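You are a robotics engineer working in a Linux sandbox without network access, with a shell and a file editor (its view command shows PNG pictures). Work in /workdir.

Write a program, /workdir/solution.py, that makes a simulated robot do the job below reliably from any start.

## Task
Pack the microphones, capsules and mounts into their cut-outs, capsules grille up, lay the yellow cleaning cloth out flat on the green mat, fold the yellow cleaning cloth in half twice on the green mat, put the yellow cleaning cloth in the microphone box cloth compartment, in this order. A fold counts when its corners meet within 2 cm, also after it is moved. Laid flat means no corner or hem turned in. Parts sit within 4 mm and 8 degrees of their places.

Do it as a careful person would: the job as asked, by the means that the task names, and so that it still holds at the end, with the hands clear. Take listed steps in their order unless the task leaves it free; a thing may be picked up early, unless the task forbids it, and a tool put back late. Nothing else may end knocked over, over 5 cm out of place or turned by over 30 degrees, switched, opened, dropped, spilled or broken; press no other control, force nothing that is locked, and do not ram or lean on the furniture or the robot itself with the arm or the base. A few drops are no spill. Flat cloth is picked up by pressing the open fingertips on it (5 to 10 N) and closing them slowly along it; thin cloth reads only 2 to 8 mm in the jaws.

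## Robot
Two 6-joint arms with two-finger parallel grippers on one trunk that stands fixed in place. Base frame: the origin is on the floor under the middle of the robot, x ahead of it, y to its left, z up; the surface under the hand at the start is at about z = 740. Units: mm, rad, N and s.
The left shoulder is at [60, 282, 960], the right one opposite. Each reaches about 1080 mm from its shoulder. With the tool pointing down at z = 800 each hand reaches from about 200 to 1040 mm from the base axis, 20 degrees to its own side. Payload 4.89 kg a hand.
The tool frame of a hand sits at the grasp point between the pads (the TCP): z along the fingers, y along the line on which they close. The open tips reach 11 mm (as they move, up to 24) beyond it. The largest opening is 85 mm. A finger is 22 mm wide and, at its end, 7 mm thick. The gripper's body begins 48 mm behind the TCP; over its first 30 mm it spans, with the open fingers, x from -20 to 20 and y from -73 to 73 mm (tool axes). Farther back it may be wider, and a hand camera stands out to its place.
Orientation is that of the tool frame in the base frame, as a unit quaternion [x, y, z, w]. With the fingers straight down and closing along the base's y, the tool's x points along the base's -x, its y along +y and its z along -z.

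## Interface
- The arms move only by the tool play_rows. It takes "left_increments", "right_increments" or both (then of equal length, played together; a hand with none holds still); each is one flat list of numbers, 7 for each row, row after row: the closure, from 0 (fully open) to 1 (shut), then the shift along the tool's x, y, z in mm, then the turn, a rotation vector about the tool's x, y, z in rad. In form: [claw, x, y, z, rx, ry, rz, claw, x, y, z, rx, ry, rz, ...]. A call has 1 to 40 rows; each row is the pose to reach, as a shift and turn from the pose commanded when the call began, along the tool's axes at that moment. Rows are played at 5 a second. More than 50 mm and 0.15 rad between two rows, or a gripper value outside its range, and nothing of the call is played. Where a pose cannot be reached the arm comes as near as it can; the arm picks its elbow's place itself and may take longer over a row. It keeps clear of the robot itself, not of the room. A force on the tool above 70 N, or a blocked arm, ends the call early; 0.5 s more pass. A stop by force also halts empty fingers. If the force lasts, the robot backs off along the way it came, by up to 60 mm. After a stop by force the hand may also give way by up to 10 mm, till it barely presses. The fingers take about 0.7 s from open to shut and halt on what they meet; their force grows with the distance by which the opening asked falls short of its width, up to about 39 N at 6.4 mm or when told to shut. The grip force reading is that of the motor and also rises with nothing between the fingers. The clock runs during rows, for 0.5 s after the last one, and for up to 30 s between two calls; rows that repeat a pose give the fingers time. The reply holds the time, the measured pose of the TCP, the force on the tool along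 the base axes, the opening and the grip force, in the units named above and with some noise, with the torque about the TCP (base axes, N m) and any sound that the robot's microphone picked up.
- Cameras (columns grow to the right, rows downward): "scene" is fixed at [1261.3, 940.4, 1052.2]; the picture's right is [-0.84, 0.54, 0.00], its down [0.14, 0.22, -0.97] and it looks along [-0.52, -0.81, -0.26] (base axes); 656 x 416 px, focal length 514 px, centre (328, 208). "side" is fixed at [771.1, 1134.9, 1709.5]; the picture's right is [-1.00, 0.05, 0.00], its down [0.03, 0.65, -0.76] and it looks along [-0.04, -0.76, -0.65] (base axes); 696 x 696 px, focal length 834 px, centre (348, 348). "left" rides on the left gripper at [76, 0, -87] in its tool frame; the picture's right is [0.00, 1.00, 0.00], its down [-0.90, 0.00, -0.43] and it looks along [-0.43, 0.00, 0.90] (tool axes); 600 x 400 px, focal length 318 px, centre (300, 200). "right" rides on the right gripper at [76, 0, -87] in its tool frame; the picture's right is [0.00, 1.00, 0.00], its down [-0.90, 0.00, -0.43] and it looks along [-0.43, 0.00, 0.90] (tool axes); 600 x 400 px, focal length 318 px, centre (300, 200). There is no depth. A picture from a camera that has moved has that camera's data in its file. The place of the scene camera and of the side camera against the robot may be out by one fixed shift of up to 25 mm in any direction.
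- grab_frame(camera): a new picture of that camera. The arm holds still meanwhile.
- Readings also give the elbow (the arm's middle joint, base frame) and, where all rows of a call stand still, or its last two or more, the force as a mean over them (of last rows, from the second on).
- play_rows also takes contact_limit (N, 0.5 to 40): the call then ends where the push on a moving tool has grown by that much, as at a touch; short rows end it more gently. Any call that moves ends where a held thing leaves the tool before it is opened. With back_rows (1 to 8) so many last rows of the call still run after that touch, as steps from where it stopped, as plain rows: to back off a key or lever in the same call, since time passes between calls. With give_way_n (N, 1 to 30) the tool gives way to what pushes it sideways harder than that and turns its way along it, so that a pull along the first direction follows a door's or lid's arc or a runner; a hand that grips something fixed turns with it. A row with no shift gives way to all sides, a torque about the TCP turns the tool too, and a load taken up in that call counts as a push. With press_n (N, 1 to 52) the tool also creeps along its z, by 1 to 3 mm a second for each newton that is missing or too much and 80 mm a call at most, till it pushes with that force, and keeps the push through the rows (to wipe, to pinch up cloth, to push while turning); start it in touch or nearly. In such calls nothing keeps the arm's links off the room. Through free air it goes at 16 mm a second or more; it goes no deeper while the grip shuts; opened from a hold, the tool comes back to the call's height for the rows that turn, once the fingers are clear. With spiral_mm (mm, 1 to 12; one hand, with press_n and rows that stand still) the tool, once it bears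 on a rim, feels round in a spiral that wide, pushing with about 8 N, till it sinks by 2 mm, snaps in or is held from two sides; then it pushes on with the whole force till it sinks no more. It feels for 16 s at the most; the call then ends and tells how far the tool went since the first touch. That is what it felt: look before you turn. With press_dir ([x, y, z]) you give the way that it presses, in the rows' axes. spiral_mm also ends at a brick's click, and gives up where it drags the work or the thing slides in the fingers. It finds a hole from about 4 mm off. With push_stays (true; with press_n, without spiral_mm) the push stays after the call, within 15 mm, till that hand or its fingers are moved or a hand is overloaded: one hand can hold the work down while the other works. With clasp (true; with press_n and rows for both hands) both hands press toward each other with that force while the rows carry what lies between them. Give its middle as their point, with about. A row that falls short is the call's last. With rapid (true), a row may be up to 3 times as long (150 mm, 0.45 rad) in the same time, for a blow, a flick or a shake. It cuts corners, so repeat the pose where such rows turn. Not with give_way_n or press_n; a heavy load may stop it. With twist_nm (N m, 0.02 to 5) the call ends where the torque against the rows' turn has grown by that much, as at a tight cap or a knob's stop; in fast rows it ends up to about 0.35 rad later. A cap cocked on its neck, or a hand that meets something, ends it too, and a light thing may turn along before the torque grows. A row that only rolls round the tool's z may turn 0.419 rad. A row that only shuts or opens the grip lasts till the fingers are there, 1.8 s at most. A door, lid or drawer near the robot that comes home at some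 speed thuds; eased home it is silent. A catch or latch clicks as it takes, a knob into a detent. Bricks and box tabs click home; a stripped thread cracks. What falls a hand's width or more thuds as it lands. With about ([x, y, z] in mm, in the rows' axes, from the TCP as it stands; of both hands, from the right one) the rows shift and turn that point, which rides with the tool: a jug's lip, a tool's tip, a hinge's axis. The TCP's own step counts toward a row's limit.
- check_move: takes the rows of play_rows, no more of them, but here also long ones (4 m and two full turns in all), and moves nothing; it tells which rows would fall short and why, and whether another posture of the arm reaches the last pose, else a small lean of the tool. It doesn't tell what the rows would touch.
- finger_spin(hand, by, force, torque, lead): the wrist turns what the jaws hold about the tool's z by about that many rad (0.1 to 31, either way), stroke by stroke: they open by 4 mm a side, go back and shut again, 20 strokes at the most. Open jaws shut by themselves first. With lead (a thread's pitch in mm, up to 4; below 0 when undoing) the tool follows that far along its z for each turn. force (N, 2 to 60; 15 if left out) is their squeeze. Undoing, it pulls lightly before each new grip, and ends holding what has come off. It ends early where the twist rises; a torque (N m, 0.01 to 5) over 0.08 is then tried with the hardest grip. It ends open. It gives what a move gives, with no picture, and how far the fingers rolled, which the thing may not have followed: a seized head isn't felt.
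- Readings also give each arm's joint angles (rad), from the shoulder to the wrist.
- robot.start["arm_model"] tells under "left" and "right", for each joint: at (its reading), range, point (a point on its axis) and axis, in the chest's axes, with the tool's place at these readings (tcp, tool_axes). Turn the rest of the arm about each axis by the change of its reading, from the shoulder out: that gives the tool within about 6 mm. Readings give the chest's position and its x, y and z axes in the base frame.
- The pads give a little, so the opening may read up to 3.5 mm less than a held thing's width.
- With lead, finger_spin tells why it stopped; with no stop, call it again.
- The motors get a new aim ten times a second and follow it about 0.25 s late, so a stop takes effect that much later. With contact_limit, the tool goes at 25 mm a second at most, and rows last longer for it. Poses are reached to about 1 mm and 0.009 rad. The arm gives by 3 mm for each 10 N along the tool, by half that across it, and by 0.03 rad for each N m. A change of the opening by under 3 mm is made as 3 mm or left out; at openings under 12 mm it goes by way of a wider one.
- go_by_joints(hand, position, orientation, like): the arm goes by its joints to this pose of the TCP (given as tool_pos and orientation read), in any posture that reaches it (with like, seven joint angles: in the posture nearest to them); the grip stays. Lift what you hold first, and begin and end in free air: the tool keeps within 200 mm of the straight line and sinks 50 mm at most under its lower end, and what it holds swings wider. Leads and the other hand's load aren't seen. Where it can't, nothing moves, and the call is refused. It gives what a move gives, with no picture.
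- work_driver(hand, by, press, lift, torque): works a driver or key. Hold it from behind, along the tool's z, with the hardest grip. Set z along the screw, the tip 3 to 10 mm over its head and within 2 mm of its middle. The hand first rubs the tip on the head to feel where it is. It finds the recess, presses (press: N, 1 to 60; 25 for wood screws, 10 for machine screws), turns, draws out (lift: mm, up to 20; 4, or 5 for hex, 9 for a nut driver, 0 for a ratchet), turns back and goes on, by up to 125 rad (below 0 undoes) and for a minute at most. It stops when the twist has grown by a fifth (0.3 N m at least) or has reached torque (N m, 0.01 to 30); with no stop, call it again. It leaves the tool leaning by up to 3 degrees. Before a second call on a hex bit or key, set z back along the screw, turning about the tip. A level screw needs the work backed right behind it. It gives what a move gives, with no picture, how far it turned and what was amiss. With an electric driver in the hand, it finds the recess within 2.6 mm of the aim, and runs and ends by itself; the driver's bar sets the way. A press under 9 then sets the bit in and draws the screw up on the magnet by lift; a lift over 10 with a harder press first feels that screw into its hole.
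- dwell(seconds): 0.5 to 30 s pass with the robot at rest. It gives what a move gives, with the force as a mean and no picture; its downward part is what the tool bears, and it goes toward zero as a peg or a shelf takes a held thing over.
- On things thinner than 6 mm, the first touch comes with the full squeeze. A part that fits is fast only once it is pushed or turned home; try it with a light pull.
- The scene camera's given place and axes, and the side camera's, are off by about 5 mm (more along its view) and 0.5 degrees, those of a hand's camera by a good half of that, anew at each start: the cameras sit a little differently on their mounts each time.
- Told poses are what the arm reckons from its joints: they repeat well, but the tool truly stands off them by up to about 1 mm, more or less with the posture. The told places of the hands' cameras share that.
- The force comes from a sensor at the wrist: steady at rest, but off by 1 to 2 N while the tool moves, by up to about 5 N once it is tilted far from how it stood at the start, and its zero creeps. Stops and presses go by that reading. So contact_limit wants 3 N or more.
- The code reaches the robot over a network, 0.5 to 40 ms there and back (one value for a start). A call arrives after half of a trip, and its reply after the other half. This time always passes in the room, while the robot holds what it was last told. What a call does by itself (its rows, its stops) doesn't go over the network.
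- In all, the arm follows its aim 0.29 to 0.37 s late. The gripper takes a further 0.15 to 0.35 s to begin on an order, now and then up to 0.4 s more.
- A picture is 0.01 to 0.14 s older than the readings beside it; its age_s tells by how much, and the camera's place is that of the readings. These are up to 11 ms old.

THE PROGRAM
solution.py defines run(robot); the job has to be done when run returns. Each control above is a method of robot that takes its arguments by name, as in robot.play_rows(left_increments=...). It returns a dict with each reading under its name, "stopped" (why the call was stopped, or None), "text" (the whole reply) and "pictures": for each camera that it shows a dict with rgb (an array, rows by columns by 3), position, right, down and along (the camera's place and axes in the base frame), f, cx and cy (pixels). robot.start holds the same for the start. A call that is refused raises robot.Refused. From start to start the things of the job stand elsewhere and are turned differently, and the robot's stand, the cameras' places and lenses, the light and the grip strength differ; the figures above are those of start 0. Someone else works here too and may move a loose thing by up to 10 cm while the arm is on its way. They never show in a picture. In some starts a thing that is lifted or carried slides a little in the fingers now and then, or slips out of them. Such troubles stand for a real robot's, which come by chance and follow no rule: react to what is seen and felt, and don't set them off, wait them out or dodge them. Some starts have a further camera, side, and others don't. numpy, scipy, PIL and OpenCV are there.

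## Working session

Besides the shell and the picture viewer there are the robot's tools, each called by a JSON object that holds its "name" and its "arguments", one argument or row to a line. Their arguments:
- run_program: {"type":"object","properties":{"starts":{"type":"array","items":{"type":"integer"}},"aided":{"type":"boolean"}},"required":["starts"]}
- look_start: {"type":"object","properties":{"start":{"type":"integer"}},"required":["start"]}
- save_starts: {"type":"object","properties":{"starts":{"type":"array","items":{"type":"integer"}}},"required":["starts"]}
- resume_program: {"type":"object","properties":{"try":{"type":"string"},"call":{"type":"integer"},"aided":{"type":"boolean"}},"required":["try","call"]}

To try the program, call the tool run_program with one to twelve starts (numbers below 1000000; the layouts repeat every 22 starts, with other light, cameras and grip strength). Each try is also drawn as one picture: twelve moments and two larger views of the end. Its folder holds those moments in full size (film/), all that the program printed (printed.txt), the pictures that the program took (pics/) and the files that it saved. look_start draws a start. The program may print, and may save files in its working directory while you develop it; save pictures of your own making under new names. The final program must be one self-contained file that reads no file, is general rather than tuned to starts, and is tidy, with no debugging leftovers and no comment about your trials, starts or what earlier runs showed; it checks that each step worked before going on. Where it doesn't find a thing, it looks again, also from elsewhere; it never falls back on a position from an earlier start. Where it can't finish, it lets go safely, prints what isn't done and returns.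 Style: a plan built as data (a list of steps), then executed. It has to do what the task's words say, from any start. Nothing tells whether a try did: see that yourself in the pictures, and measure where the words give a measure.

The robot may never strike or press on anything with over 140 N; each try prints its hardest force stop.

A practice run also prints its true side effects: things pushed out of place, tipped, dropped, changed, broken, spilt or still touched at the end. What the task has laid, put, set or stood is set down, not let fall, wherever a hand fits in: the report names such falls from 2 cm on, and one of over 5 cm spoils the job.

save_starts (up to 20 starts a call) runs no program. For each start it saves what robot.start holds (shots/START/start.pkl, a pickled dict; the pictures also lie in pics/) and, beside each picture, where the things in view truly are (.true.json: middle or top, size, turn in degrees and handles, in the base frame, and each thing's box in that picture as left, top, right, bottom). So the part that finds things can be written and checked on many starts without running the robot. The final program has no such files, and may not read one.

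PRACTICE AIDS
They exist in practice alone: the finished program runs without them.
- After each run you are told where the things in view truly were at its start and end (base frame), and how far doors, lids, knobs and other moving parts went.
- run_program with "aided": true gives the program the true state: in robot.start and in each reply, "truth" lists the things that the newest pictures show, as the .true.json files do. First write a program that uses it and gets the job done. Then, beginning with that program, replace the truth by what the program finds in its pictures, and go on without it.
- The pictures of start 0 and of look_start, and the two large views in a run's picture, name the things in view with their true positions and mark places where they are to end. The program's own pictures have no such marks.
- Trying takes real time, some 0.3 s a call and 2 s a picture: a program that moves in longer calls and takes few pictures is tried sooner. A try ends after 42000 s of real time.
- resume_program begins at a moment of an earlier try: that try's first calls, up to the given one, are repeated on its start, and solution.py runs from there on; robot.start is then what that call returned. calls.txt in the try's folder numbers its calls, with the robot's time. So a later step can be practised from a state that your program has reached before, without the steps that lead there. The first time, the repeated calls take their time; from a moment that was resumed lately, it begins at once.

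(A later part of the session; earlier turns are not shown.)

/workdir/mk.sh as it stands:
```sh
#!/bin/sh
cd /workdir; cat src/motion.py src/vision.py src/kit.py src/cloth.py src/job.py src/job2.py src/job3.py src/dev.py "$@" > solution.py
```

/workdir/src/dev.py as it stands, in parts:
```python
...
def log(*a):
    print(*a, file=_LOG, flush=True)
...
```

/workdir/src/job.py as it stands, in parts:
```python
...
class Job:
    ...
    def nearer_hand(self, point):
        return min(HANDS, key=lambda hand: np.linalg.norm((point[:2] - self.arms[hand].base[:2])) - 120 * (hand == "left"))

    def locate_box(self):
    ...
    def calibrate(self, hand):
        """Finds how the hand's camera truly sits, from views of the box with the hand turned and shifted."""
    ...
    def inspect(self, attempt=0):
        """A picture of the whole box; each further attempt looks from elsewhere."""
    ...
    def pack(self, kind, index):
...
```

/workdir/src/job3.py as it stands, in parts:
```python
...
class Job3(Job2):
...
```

```bash
cd /workdir; cat src/job3.py
```

```text
# ---------------------------------------------------------------- handling the cloth

LAYER = 2.0                       # the cloth's thickness
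RIGHT_HEM = -194.0                # the mat's y at which the cloth's right side is to lie
FRONT_EDGE = -220.0               # the mat's x at which the table ends
Hold = namedtuple("Hold", "spot line width cost lean", defaults=[0.0, np.zeros(3)])       # a pinch; its line points to the finger nearer the edge
Grip = namedtuple("Grip", "hold tip axes twist last_axes")


def shortening(opening):
    """How far the fingertips stand back at this opening."""
    return 56.7 - np.sqrt(57.0 ** 2 - (opening / 2 - 6.0) ** 2)


def edge_drop(axes, opening=0.0):
    """How far the lowest edge of the fingers lies under the point between their tips."""
    return 11 * abs(axes[2, 0]) + (7 + opening / 2) * abs(axes[2, 1]) - shortening(opening)


def holds_at(corner, wish):
    """Pinches with both fingertips on this tip of the outline; best is a closing line turned by `wish` from its middle."""
    half, holds = np.clip(corner.angle / 2, 0.55, 0.95), []
    normals = np.array([heading(angle_of(corner.out) + sign * (np.pi / 2 - half)) for sign in (1, -1)])
    for swing in np.radians([-45, -22, 0, 22, 45]):
        line = angle_of(corner.out) + swing
        insets = (V["width"] / 2 + 7) * abs(normals @ heading(line)) + 11 * abs(normals @ heading(line + np.pi / 2)) + V["deeper"]
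        spot = corner.point[:2] - np.linalg.solve(normals[:, :2], insets)
        holds.append(Hold(at(spot, TABLE), line, V["width"], 0.6 * abs(swing - wish)))
    return sorted(holds, key=lambda hold: hold.cost)


def inset(corner, hold, twist):
    """From the tip to the finger that stays, when both are turned so far."""
    return turn(UP * twist) @ at(hold.spot - hold.width / 2 * heading(hold.line) - corner.point, 0)


def descent(end, way, length, run_up):
    """Points along which a hanging cloth is drawn down, so that its lower edge is swept back and it lies without slack."""
    return [end - way * back + UP * up for back, up in ((length + run_up, length + 12), (length - 25, length - 38), (30, 24), (0, 0))]


class Job3(Job2):
    laid = []
    trail = None

    def plan(self, moves):
        """moves: for each hand its possible holds, the turn and the points of its way. The best grips, or None."""
        options = []
        for hand, (holds, twist, points) in moves.items():
            arm, own = self.arms[hand], []
            dodges = (0.0,) if len(moves) == 1 else (0.0, 0.16, -0.16, 0.32, -0.32)
            for hold, side, dodge in itertools.product(holds, (np.pi / 2, -np.pi / 2), dodges):
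                yaw = hold.line + side
                wish = hold.lean @ heading(yaw)
                if V.get("outward") and hand == "left" and wish < 0:
                    continue
                dodge += wish
                lean = arm.upright(hold.spot, yaw, dodge)
                if lean is None or not self.may_pinch(hold.spot):
                    continue
                axes = tool_down(yaw, lean)
                last_axes = tool_down(yaw + twist, arm.upright(points[-1], yaw + twist, dodge, max(0.36, abs(wish))) or dodge)
                tip = hold.spot + heading(yaw) * np.clip(60 * lean, -8, 8) + UP * edge_drop(axes, hold.width)
                poses = [(tip, axes)] + [(point, arm.stretched(point, last_axes)) for point in points]
                rolls = np.array([arm.posture(*pose)[1] for pose in poses])
                if all(arm.reaches(*pose) for pose in poses) and (len(moves) == 1 or np.ptp(rolls) < 3.0):
                    cost = hold.cost + 1.5 * abs(lean - wish) + abs(np.hypot(*poses[-1][1][2, :2]) - abs(wish)) + 0.05 * abs(rolls).max() + 0.2 * np.ptp(rolls)
                    own.append((cost, Grip(hold, tip, axes, twist, last_axes), poses))
            options.append(own)
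        for choice in sorted(itertools.product(*options), key=lambda choice: sum(option[0] for option in choice)):
            ways = {hand: option[2] for hand, option in zip(moves, choice)}
            if len(moves) == 1 or self.rig.apart(ways) and self.rig.apart(self.rig.rows(
                    {hand: [(way[0][0] + UP * 70, way[0][1])] + way for hand, way in ways.items()}, 45.0)):
                return {hand: option[1] for hand, option in zip(moves, choice)}
        return None

    def may_pinch(self, spot):
        return clearance(spot, self.box, BOX_HALF) > 30 and within(self.mat, spot)[0] > FRONT_EDGE + 33

    def run_up(self, ends, way, length):
        """The longest run-up for a descent that the hands can reach."""
        for run_up in (75, 60, 45, 35, 25):
            starts = {hand: descent(end, way, length, run_up)[0] for hand, end in ends.items()}
            if all(self.arms[hand].reaches(start, self.arms[hand].stretched(start, tool_down(0.0))) for hand, start in starts.items()):
                return run_up
        return 15

    def holds(self, hand):
        return self.arms[hand].opening == 0 and self.rig.read(hand, "opening") > 0.25 and self.rig.read(hand, "grip_force") > 1.5

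    def pinch(self, grips, layers=1, slide=1.0):
        """Presses the open fingertips on the cloth and shuts them; with `slide` the inner finger stays in its place."""
        rig, missing = self.rig, list(grips)
        for attempt in range(3):
            rows, ways = {}, {}
            for hand in missing:
                hold, tip, axes = grips[hand][:3]
                width, out = hold.width + 4 * attempt, slide * heading(hold.line)
                tip = tip + UP * (LAYER * layers + 1) - 4 * attempt * out
                ways[hand] = [(at(self.arms[hand].tip, max(self.arms[hand].tip[2], TABLE + 60)),), (tip + UP * 70, axes, width),
                              (tip + UP * 28,), (tip + UP * 9,), (tip,)]
                rows[hand] = [(tip - out * (width - opening) / 2, axes, opening)
                              for opening in [width] * 5 + list(np.linspace(width, 0, V["steps"] + 1)[1:]) + [0.0]]
            if rig.move(**ways):
                break
            if V["torque"]:
                rig.play({hand: own[:5] for hand, own in rows.items()}, press_n=V["force"] + attempt, push_stays=True)
                log("TORQUE", {hand: (rig.read(hand, "force")[2], round(float(np.array(rig.read(hand, "ft_torque")) @ heading(grips[hand].hold.line + np.pi / 2)), 3)) for hand in missing})
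                rows = {hand: [(at(tip, self.arms[hand].tip[2]), axes, o) for tip, axes, o in own[3:]] for hand, own in rows.items()}
            rig.play(rows, press_n=V["force"] + attempt)
            self.pressed = {hand: self.arms[hand].tip.copy() for hand in missing}
            if layers != 2 or "mend" not in V:
                rig.move(step=8, hold=1, **{hand: [(self.arms[hand].tip + UP * 12,)] for hand in missing})
            log("PINCH", attempt, layers, {hand: (rig.read(hand, "opening"), rig.read(hand, "grip_force"), round(57 * np.hypot(*grips[hand].axes[2, :2]))) for hand in missing})
            for hand in missing:
                self.arms[hand].sync(rig.reply)
            missing = [hand for hand in missing if not self.holds(hand)]
            if not missing:
                return True
            rig.move(**{hand: [(None, None, 36.0)] for hand in missing})
        self.set_down(grips)
        return False

    def set_down(self, hands):
        """Lets go and lifts the hands clear; a cloth that hangs from one of them is first drawn down on the mat."""
        holder = next((hand for hand in hands if self.holds(hand) and self.arms[hand].tip[2] > TABLE + 60), None)
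        if self.arms["left"].tip[2] < TABLE + 200 and min(within(self.mat, self.arms[hand].tip)[0] for hand in hands) < -120:
            holder = next((hand for hand in hands if self.holds(hand)), None)
        free = [hand for hand in hands if hand != holder]
        if free:
            self.rig.move(**{hand: [(None, None, 36.0)] for hand in free})
            self.rig.move(**{hand: [(self.arms[hand].tip + UP * 70,)] + [self.rest_pose(hand)] * bool(holder) for hand in free})
        if holder:
            arm, end = self.arms[holder], self.on_mat(self.front() + 60, RIGHT_HEM + 45, LAYER + 4)
            self.rig.move(step=35, **{holder: [(at(arm.tip, TABLE + 380),)] + [
                self.low(holder, point, arm.axes) for point in descent(end, -heading(self.mat[2]), 280, 20)]})
            self.rig.move(**{holder: [(None, None, 36.0)]})
            self.rig.move(**{holder: [(arm.tip + UP * 70,)]})
            self.cloth, self.laid, self.trail = self.on_mat(0, -120), [], heading(self.mat[2])

    def shake(self, hands):
        rows = {hand: [(self.arms[hand].tip + UP * rise + heading(self.mat[2]) * ahead, self.arms[hand].axes, 0.0)
                       for rise, ahead in [(50, 0), (50, 0), (-40, 0), (-40, 0)] * 2 + [(0, -45), (0, -45), (0, 45), (0, 45)] * 2 + [(0, 0)] * 3]
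                for hand in hands}
        rows = {hand: [(tip, self.arms[hand].stretched(tip, axes), 0.0) for tip, axes, _ in own] for hand, own in rows.items()}
        return self.rig.play(rows, rapid=True)

    def low(self, hand, point, axes, opening=0.0):
        """The pose in which the lowest edge of the fingers is as high as this point."""
        axes = self.arms[hand].stretched(point, axes)
        return point + UP * edge_drop(axes, opening), axes, opening

    def carry(self, grips, ways, step=30.0):
        """Brings the pinched cloth along the ways; if it is lost, sets down what is left."""
        stopped = self.rig.move(step=step, hold=1, **{hand: [self.low(hand, point, grips[hand].last_axes) for point in way]
                                                      for hand, way in ways.items()})
        if stopped or not all(map(self.holds, grips)):
            log("LOST", stopped, [self.rig.read(hand, "opening") for hand in grips])
            self.set_down(grips)
            return False
        return True

    def sweep(self, grips, ends):
        """Lets go, and brushes the pinched ridge down toward the edge with the inner finger."""
        ways = {}
        for hand, grip in grips.items():
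            out, width = heading(grip.hold.line + grip.twist), grip.hold.width
            ways[hand] = [self.low(hand, ends[hand] + out * share * width * V["sweep"], grip.last_axes, 16.0) for share in (0, 0, 0, 0, 0.15, 0.3, 0.5, 0.75, 1)]
            ways[hand] += [(ways[hand][-1][0] + UP * rise,) for rise in (10, 35, 75)]
        if self.rig.move(**ways):
            self.set_down(grips)

    def unpinch(self, grips):
        """Opens under a light press, the inner finger at rest, so that the outer one draws the pinched ridge flat."""
        rows = {}
        for hand, grip in grips.items():
            arm, out, wide = self.arms[hand], heading(grip.hold.line + grip.twist), grip.hold.width + V["wide"]
            rows[hand] = [(arm.tip + out * opening / 2 + UP * (edge_drop(arm.axes, opening) - edge_drop(arm.axes)), arm.axes, opening)
                          for opening in [0, 0, 0, 6, 12, 12, *np.arange(18, wide, 6), wide, wide]]
        stopped = self.rig.play(rows, press_n=4)
        log("UNPINCH", stopped)
        for hand in grips:
            self.arms[hand].opening = max(self.arms[hand].opening, 20.0)
        self.rig.move(step=20, **{hand: [(self.arms[hand].tip + UP * 10,), (self.arms[hand].tip + UP * 70,)] for hand in grips})

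    def release(self, grips, ends):
        self.unpinch(grips) if V["release"] == "unpinch" else self.sweep(grips, ends)

    # ------------------------------------------------------------ laying it flat

    def front(self):
        """The mat's x at which the cloth's near side is to lie."""
        return next((x for x in np.arange(-178, -110, 8.0) if self.arms["left"].reaches(self.on_mat(x + 38, 60), tool_down(0), 40)), -110)

    def draw(self, corner):
        """Draws the cloth out by this tip to the mat's right side, where both hands reach it."""
        goal, way = self.on_mat(self.front() + 230, RIGHT_HEM - 12, LAYER + V["h0"]), heading(self.mat[2] - 1.25)
        along = at(goal - corner.point, 0)
        dragged = np.linalg.norm(along) > 80 and unit(along) @ corner.out > V["drag"] and unit(along) @ way > 0.4
        holds, twist = holds_at(corner, V["wish1"]), wrap(angle_of(way) - angle_of(corner.out))

        def points(hold):
            end = goal + inset(corner, hold, twist)
            if dragged:
                return [hold.spot + 0.25 * (end - hold.spot) + UP * 45, end - way * 30 + UP * 24, end]
            return [at((hold.spot + self.on_mat(-60, 0)) / 2, TABLE + 390)] + descent(end, way, 340, 25)

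        grips = self.plan({"left": (holds, twist, points(holds[0]))})
        if grips is None:
            return False
        log("DRAW", within(self.mat, corner.point)[:2].round().tolist(), round(trueness(corner), 2), dragged)
        course = points(grips["left"].hold)
        if self.pinch(grips) and self.carry(grips, {"left": course}, 35.0):
            self.release(grips, {"left": course[-1]})
            self.cloth, self.laid, self.trail = (goal + self.on_mat(-60, 150)) / 2, [(goal, trueness(corner))], -way
        return True

    def spread(self, left, right, sense):
        """Hangs the cloth from these two tips, stretches it and draws it down flat; False if the hands can't take them.

        With sense -1 it is drawn toward the robot, with +1 away from it, over the table's edge, which combs it out.
        """
        rig, way, corners = self.rig, sense * heading(self.mat[2]), {"left": left, "right": right}
        aside = heading(self.mat[2] + np.pi / 2)
        twist = wrap(angle_of(aside) - angle_of(left.point - right.point))
        holds = {"left": holds_at(left, sense * V["wish"]), "right": holds_at(right, -sense * V["wish"])}
        front = self.front()

        def ways(holds, span):
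            insets = {hand: inset(corners[hand], holds[hand], twist) for hand in HANDS}
            back = {hand: np.clip(-way @ insets[hand], 10, 45) for hand in HANDS}
            y = RIGHT_HEM + np.clip(aside @ insets["right"], 25, 45)
            ends = {hand: self.on_mat(front + SIDE / 2 + sense * (SIDE / 2 - back[hand]), y + span * (hand == "left"), LAYER + V["h0"])
                    for hand in HANDS}
            length = SIDE - np.mean(list(back.values()))
            if sense > 0 and front < -150:
                edge = front + length - FRONT_EDGE
                course = [(edge + 40, 150), (edge - 25, 40), (30, 24), (0, 0)]
                return {hand: [end - way * back + UP * up for back, up in [(edge - 120, length + 65), (edge + 40, length + 65)] + course]
                        for hand, end in ends.items()}
            run_up = self.run_up(ends, way, length)
            return {hand: [end - way * 200 + UP * (length + 65)] + descent(end, way, length, run_up) for hand, end in ends.items()}

        span = np.clip(np.linalg.norm(left.point - right.point) - 90, 120, SIDE - 105)
        points = ways({hand: own[0] for hand, own in holds.items()}, span)
        grips = self.plan({hand: (holds[hand], twist, points[hand]) for hand in HANDS})
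        if grips is None:
            return False
        log("SPREAD", sense, [(within(self.mat, c.point)[:2].round().tolist(), round(trueness(c), 2), round(np.degrees(wrap(grips[h].hold.line - angle_of(c.out))))) for h, c in corners.items()])
        holds = {hand: grip.hold for hand, grip in grips.items()}
        if not self.pinch(grips):
            return True
        if rig.move(step=35, **{hand: [(self.arms[hand].tip + UP * 90,)] for hand in HANDS}) and self.set_down(HANDS) is None:
            return True
        if not self.carry(grips, {hand: points[:1] for hand, points in ways(holds, span).items()}, 35.0):
            return True
        taut = rig.move(step=4, options={"contact_limit": 3}, left=[(ways(holds, SIDE - 45)["left"][0],)])
        for hand in HANDS:
            self.arms[hand].sync(rig.reply)
        span = aside @ (self.arms["left"].tip - self.arms["right"].tip) - V["slack"]
        log("WIDTH", round(span), bool(taut), [rig.read(hand, "opening") for hand in HANDS])
        points = ways(holds, span)
        if V["closeups"]:
            rig.picture("scene")
        if V["shake"]:
            log("SHAKE", self.shake(HANDS))
            rig.picture("scene")
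        if self.carry(grips, {hand: own[1:] for hand, own in points.items()}):
            self.release(grips, {hand: own[-1] for hand, own in points.items()})
            self.laid = [(points[hand][-1] - inset(corners[hand], holds[hand], twist), self.sureness(corners[hand])) for hand in HANDS]
            self.cloth, self.trail = self.on_mat(front + SIDE / 2, RIGHT_HEM + SIDE / 2), -way
        return True

    def sureness(self, corner, outline=None):
        """From 0 to 1: how sure it is that this tip is a corner: by its looks, now or when it was taken, or as the one that hung lowest."""
        signs = [trueness(corner)] + [0.7 * was for point, was in self.laid if np.linalg.norm((point - corner.point)[:2]) < 30]
        if outline is not None and self.trail is not None and corner.angle < 2.6:
            signs.append(0.45 * np.exp(-(((outline - corner.point) @ self.trail).max() / 50) ** 2))
        return max(signs)

    def openings(self, outline, random):
        """What could be done to open the cloth further, as (worth, step, tips), the most promising first."""
        corners, found = corners_of(outline), []
        if area_of(outline) > 0.85 * SIDE ** 2:
            square = quadrangle(outline, self.mat)
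            near_right, far_right, far_left, near_left = (corner._replace(point=corner.point - max(corner.gap - 5, 0) * corner.out) for corner in square)
            held_far = self.trail is not None and self.trail @ heading(self.mat[2]) < -0.9
            comb = max(near_right.gap, near_left.gap) > 9 and not held_far
            for worth, tips in ((9.0, (near_right, far_right, -1)), (8.0 + 2 * comb, (far_left, far_right, 1))):
                if abs(np.linalg.norm(tips[0].point - tips[1].point) - SIDE) < 60:
                    found.append((worth, self.spread, tips))
        for corner in corners:
            sure = self.sureness(corner, outline)
            found.append((sure - 0.3 + 0.2 * random.random(), self.draw, (corner,)))
            ahead = np.roll(outline, -np.linalg.norm(outline - corner.point, axis=1).argmin(), 0)
            for sense, path in ((-1, ahead[::-1]), (1, ahead)):
                for other in corners * (sense < 0) + [edge_point(path, 200.0, sense)]:
                    chord = other.point - corner.point
                    edge = path[:np.linalg.norm(path - other.point, axis=1).argmin() + 1]
                    length, inward = np.linalg.norm(chord), sense * np.cross(UP, unit(chord))
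                    if not 130 < length < SIDE + 20 or np.mean((outline - corner.point) @ inward > 0) < 0.6:
                        continue
                    straight = np.exp(-(abs((edge - corner.point) @ inward).max() / 14) ** 2)
                    again = sum(np.linalg.norm((point - tip.point)[:2]) < 50 for point, _ in self.laid for tip in (corner, other)) > 1
                    worth = (sure + self.sureness(other, outline) + 0.3 * length / SIDE - 1.5 * again + 0.2 * random.random()
                             + 0.4 * straight * (length / SIDE + (length > SIDE - 30)))
                    first, second = (corner, other)[::sense]
                    found += [(worth, self.spread, (first, second, -1)), (worth, self.spread, (second, first, 1))]
        return sorted(found, key=lambda move: -move[0])

    # ------------------------------------------------------------ folding

    def drape(self, spots, middle, way, length, layers, width, boxed=False):
        """Pinches up a ridge through the spots, hangs the cloth from it and lays it down so that the ridge leads this way."""
        line, spots = spots
        start = np.mean(list(spots.values()), 0)
        twist = wrap(angle_of(way) - line)
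        ends = {hand: middle + turn(UP * twist) @ (spot - start) for hand, spot in spots.items()}
        run_up = V["boxrun"] if boxed else self.run_up(ends, way, length)
        ways = {hand: descent(end, way, length, run_up) for hand, end in ends.items()}
        leans = {hand: unit(start - spot) * V.get("lean%d%s" % (layers, hand), V["lean%d" % layers]) for hand, spot in spots.items()}
        grips = self.plan({hand: ([Hold(at(spot, TABLE), line, width, 0.0, leans[hand])], twist, ways[hand]) for hand, spot in spots.items()})
        log("DRAPE", run_up, grips is not None and round(np.degrees(twist)))
        if grips is None:
            return None
        ends = {hand: middle + turn(UP * twist) @ at(grip.tip - start + V["taut"] * unit(spots[hand] - start), 0) for hand, grip in grips.items()}
        ways = {hand: descent(end, way, length, run_up) for hand, end in ends.items()}
        before = {hand: grip.tip for hand, grip in grips.items()}
        if layers == 2 and "prepare" in V:
            grips = V["prepare"](self, grips)
        if not self.pinch(grips, layers, V["slide%d" % layers]):
            return False
        if layers == 2 and "mend" in V:
            grips = V["mend"](self, grips)
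        ends = {hand: ends[hand] + turn(UP * twist) @ at(grip.tip - before[hand], 0) for hand, grip in grips.items()}
        ways = {hand: descent(end, way, length, run_up) for hand, end in ends.items()}
        if V["closeups"] and layers > 1:
            self.rig.picture("left")
        start = np.mean([self.arms[hand].tip for hand in grips], 0)
        goal = np.mean([own[0] for own in ways.values()], 0)
        rise = goal[2] + (45 if boxed else 15)
        if self.rig.move(step=28, **{hand: [(at(start + share * (goal - start) + turn(UP * share * twist) @ (self.arms[hand].tip - start), rise),
                                                None if share == 0 else grips[hand].last_axes if share == 1 else turn(UP * share * twist) @ grips[hand].axes)
                                               for share in np.linspace(0, 1, 2 + int(abs(twist) / 0.3))] for hand in grips}):
            self.set_down(grips)
            return False
        if V["closeups"]:
            self.rig.picture("scene")
        if not self.carry(grips, ways, 25.0):
            return False
        if V["closeups"]:
            self.rig.picture("left")
        self.last = grips, ends
        if layers == 2 and V["release2"] == "plain":
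            opened = {hand: self.low(hand, ends[hand] + way * 13, grip.last_axes, 26.0) for hand, grip in grips.items()}
            self.rig.move(step=5, hold=1, **{hand: [pose] for hand, pose in opened.items()})
            self.rig.move(step=15, **{hand: [(pose[0] + UP * 70,)] for hand, pose in opened.items()})
        else:
            self.unpinch(grips) if boxed and V["boxrelease"] == "unpinch" else self.sweep(grips, ends)
        return True

    @staticmethod
    def across(right, left, insets=(17, 17)):
        """The closing line and the spots of two pinches near the ends of this stretch."""
        along = unit(left - right)
        return angle_of(along) + np.pi / 2, {"left": left - along * insets[1], "right": right + along * insets[0]}

    def halve(self, outline, layers):
        """Folds the cloth so that its near side meets its far side."""
        near_right, far_right, far_left, near_left = (corner.point for corner in quadrangle(outline, self.mat))
        length = np.linalg.norm(far_right + far_left - near_right - near_left) / 4
        shift = unit(far_right + far_left - near_right - near_left) * V["shift%d" % layers]
        spots = self.across((near_right + far_right) / 2 + shift, (near_left + far_left) / 2 + shift, (17, 17) if layers == 1 else (V["in2r"], V["in2"]))
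        height = 2 * layers * LAYER + 0.7
        if layers == 1:
            middle, way = self.on_mat(max(self.front() + 150, -20), RIGHT_HEM + 11, height), -heading(self.mat[2] + np.pi / 2)
        else:
            middle, way = self.on_mat(-70, RIGHT_HEM + 72, height), -heading(self.mat[2])
        done = self.drape(spots, middle, way, length - 19 - layers, layers, V["width%d" % layers])
        self.cloth = middle - 60 * way
        return done

    def stow(self, outline):
        """Takes the folded cloth by its second fold and draws it over the rim into the compartment."""
        near_right, far_right, far_left, near_left = (corner.point for corner in quadrangle(outline, self.mat))
        length = np.linalg.norm(far_right + far_left - near_right - near_left) / 2 - V["bite"]
        inward = np.cross(unit(near_left - near_right), UP) * (V["bite"] - V["width4"] / 2)
        line, spots = self.across(near_right + inward, near_left + inward, V["in4"])
        self.inspect()
        for quarter in sorted(range(4), key=lambda quarter: abs(wrap(self.box[2] + quarter * np.pi / 2 - line - 0.7)) + (0, 0.9, 0, 0.6)[quarter]):
            way = heading(self.box[2] + quarter * np.pi / 2)
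            middle = placed(self.box, [0, COMPARTMENT, FLOOR + 4 * LAYER + 0.7]) + way * (length - V["bite"]) / 2
            done = self.drape((line, spots), middle, way, length + 2, 4, V["width4"], True)
            if done is not None:
                self.cloth = middle
                return done
        return None
```

```bash
cd /workdir; cat > exp22.py <<'E'
def main(robot):
    job=Job3(robot); job.locate_box(); job.calibrate(job.nearer_hand(job.box))
    for kind in ('microphone','mount','capsule'):
        for i in (1,0): job.pack(kind,i); log('PACKED',kind,i,robot.t)
    job.inspect(); print('done',robot.t)
E
./mk.sh exph.py exp22.py; cat fake4.py; cat fake5.py; cat lay.py | head -30; cat dv.py
```

```text
from fake2 import *
import time
for n in sys.argv[1:]:
    f=Fake2(int(n)); os.makedirs('/tmp/f',exist_ok=True); os.chdir('/tmp/f'); os.environ['W']='4'
    src=open('/workdir/solution.py').read(); G={}; exec(compile(src,'/workdir/solution.py','exec'),G); J=G.get('Job3') or G['Job']
    def lb(j): j.box=f.box.copy()
    def cal(j,h): j.errors[h]=np.zeros(6)
    def insp(j,a=0): f.box=j.box; return j.look('left',j.box,340)
    J.locate_box=lb; J.calibrate=cal; J.inspect=insp; J.track_box=lambda j,p:True; J.pack=lambda j,a,b:None
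    see=J.see_cloth; k=[0]; x0=-110 if n=='15' else -178
    ear=np.array([(x0+30,-194),(x0+292,-194),(x0+292,98),(x0,98),(x0,-164)],float)
    polys=[f.poly,np.array([(x0+230,-205),(x0+260,-60),(x0+200,190),(x0+60,30)],float),ear,ear,square(x0,-194,292,292),square(max(x0+150,-20)-146,-196,292,146),square(-83,-196,146,146)]
    def see2(j):
        f.poly=polys[min(k[0],6)]; k[0]+=1; return see(j)
    J.see_cloth=see2; J.holds=lambda j,h,l=1:j.arms[h].opening==0
    pr=f.play_rows
    def pr2(**kw):
        if kw.get('contact_limit')==3: kw['left_increments']=kw['left_increments'][:28]; return dict(pr(**kw),stopped='touch')
        return dict(pr(**kw),stopped=None)
    f.play_rows=pr2
    G['run'](f); print(n,'ok',round(f.t)); os.system('grep -E "^(Trace|  File|[A-Za-z]*Error|Halt|SPREAD|DRAW|DRAPE|LOST|NOTH|SHAKE)" /tmp/f/log.txt | cut -c1-60 | sed -E "s/^(SPREAD -?1|DRAW).*/\\1/" | tr "\n" ";"; echo'); os.chdir('/workdir')
from fake2 import *
f=Fake2(int(sys.argv[1])); os.makedirs('/tmp/f',exist_ok=True); os.chdir('/tmp/f'); os.environ['W']='2.9'
f.poly=square(-168,-200,300,150); pr=f.play_rows; f.play_rows=lambda **kw: dict(pr(**kw),stopped=None,left_force=[0,0,8],right_force=[0,0,8],left_grip_force=20,right_grip_force=20)
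G={}; exec(compile(open('/workdir/solution.py').read(),'/workdir/solution.py','exec'),G); J=G['Job3']
J.track_box=lambda j,p:True; h=J.halve
def h2(j,*a): r=h(j,*a); f.poly=square(-88,-198,148,150); return r
J.halve=h2
G['run'](f); print('ok',f.t); os.system('grep -v "^  #" log.txt | cut -c1-150| tail -12')
import json,glob,pickle
import numpy as np
def layout(s):
    th={}
    for f in glob.glob(f'shots/{s}/pics/*.true.json'):
        for t in json.load(open(f))['things']: th.setdefault(t['name'],{})[tuple(t.get('centre',t.get('top')))]=t
    return {k:list(v.values()) for k,v in th.items()}
import glob,pickle,os,sys
for f in ('motion','vision','kit','cloth'): exec(open(f'/workdir/src/{f}.py').read())
from mont import mont
np.set_printoptions(precision=1, suppress=True, linewidth=200)
def load(f):
    d=pickle.load(open(f,'rb'))
    if 'png' in d: d['rgb']=cv2.imdecode(d['png'],1)
    return d
def tr(d,name): return [x for x in (d.get('truth') or []) if x['name']==name]
def top(d,yaw,half=230,scale=1.2,centre=None,marks=True):
    """top view (as seen from above, mat x up) with true corners and found corners"""
    c=tr(d,'yellow cleaning cloth')
    o,whole=yellow_area(d,on_level(d,[300,130],740.))
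    if centre is None: centre=(o.min(0)+o.max(0))/2 if o is not None else on_level(d,[300,130],740.)
    ch=Chart(d,np.r_[centre[:2],yaw],half,1,scale)
    im=np.ascontiguousarray(np.clip(ch.rgb,0,255).astype(np.uint8).transpose(1,0,2)[::-1,::-1])
    n=len(im); px=lambda p: tuple(int(round(v)) for v in (n-1-ch.cell(np.array(p,float)))[::-1])
    if marks and o is not None:
        for k in corners_of(o):
            cv2.line(im,px(k.point+k.out*5),px(k.point+k.out*16),(255,255,255),1); cv2.putText(im,f'{trueness(k)*10:.0f}',px(k.point+k.out*24),0,0.4,(255,255,255),1)
    if marks and c:
        for k,p in enumerate(c[0]['own_corners']):
            q=px(p); cv2.circle(im,q,2,(255,0,0),-1); cv2.putText(im,f'{k}:{p[2]-740:.0f}',(q[0]+4,q[1]+4),0,0.35,(0,0,255),1)
    return im
```

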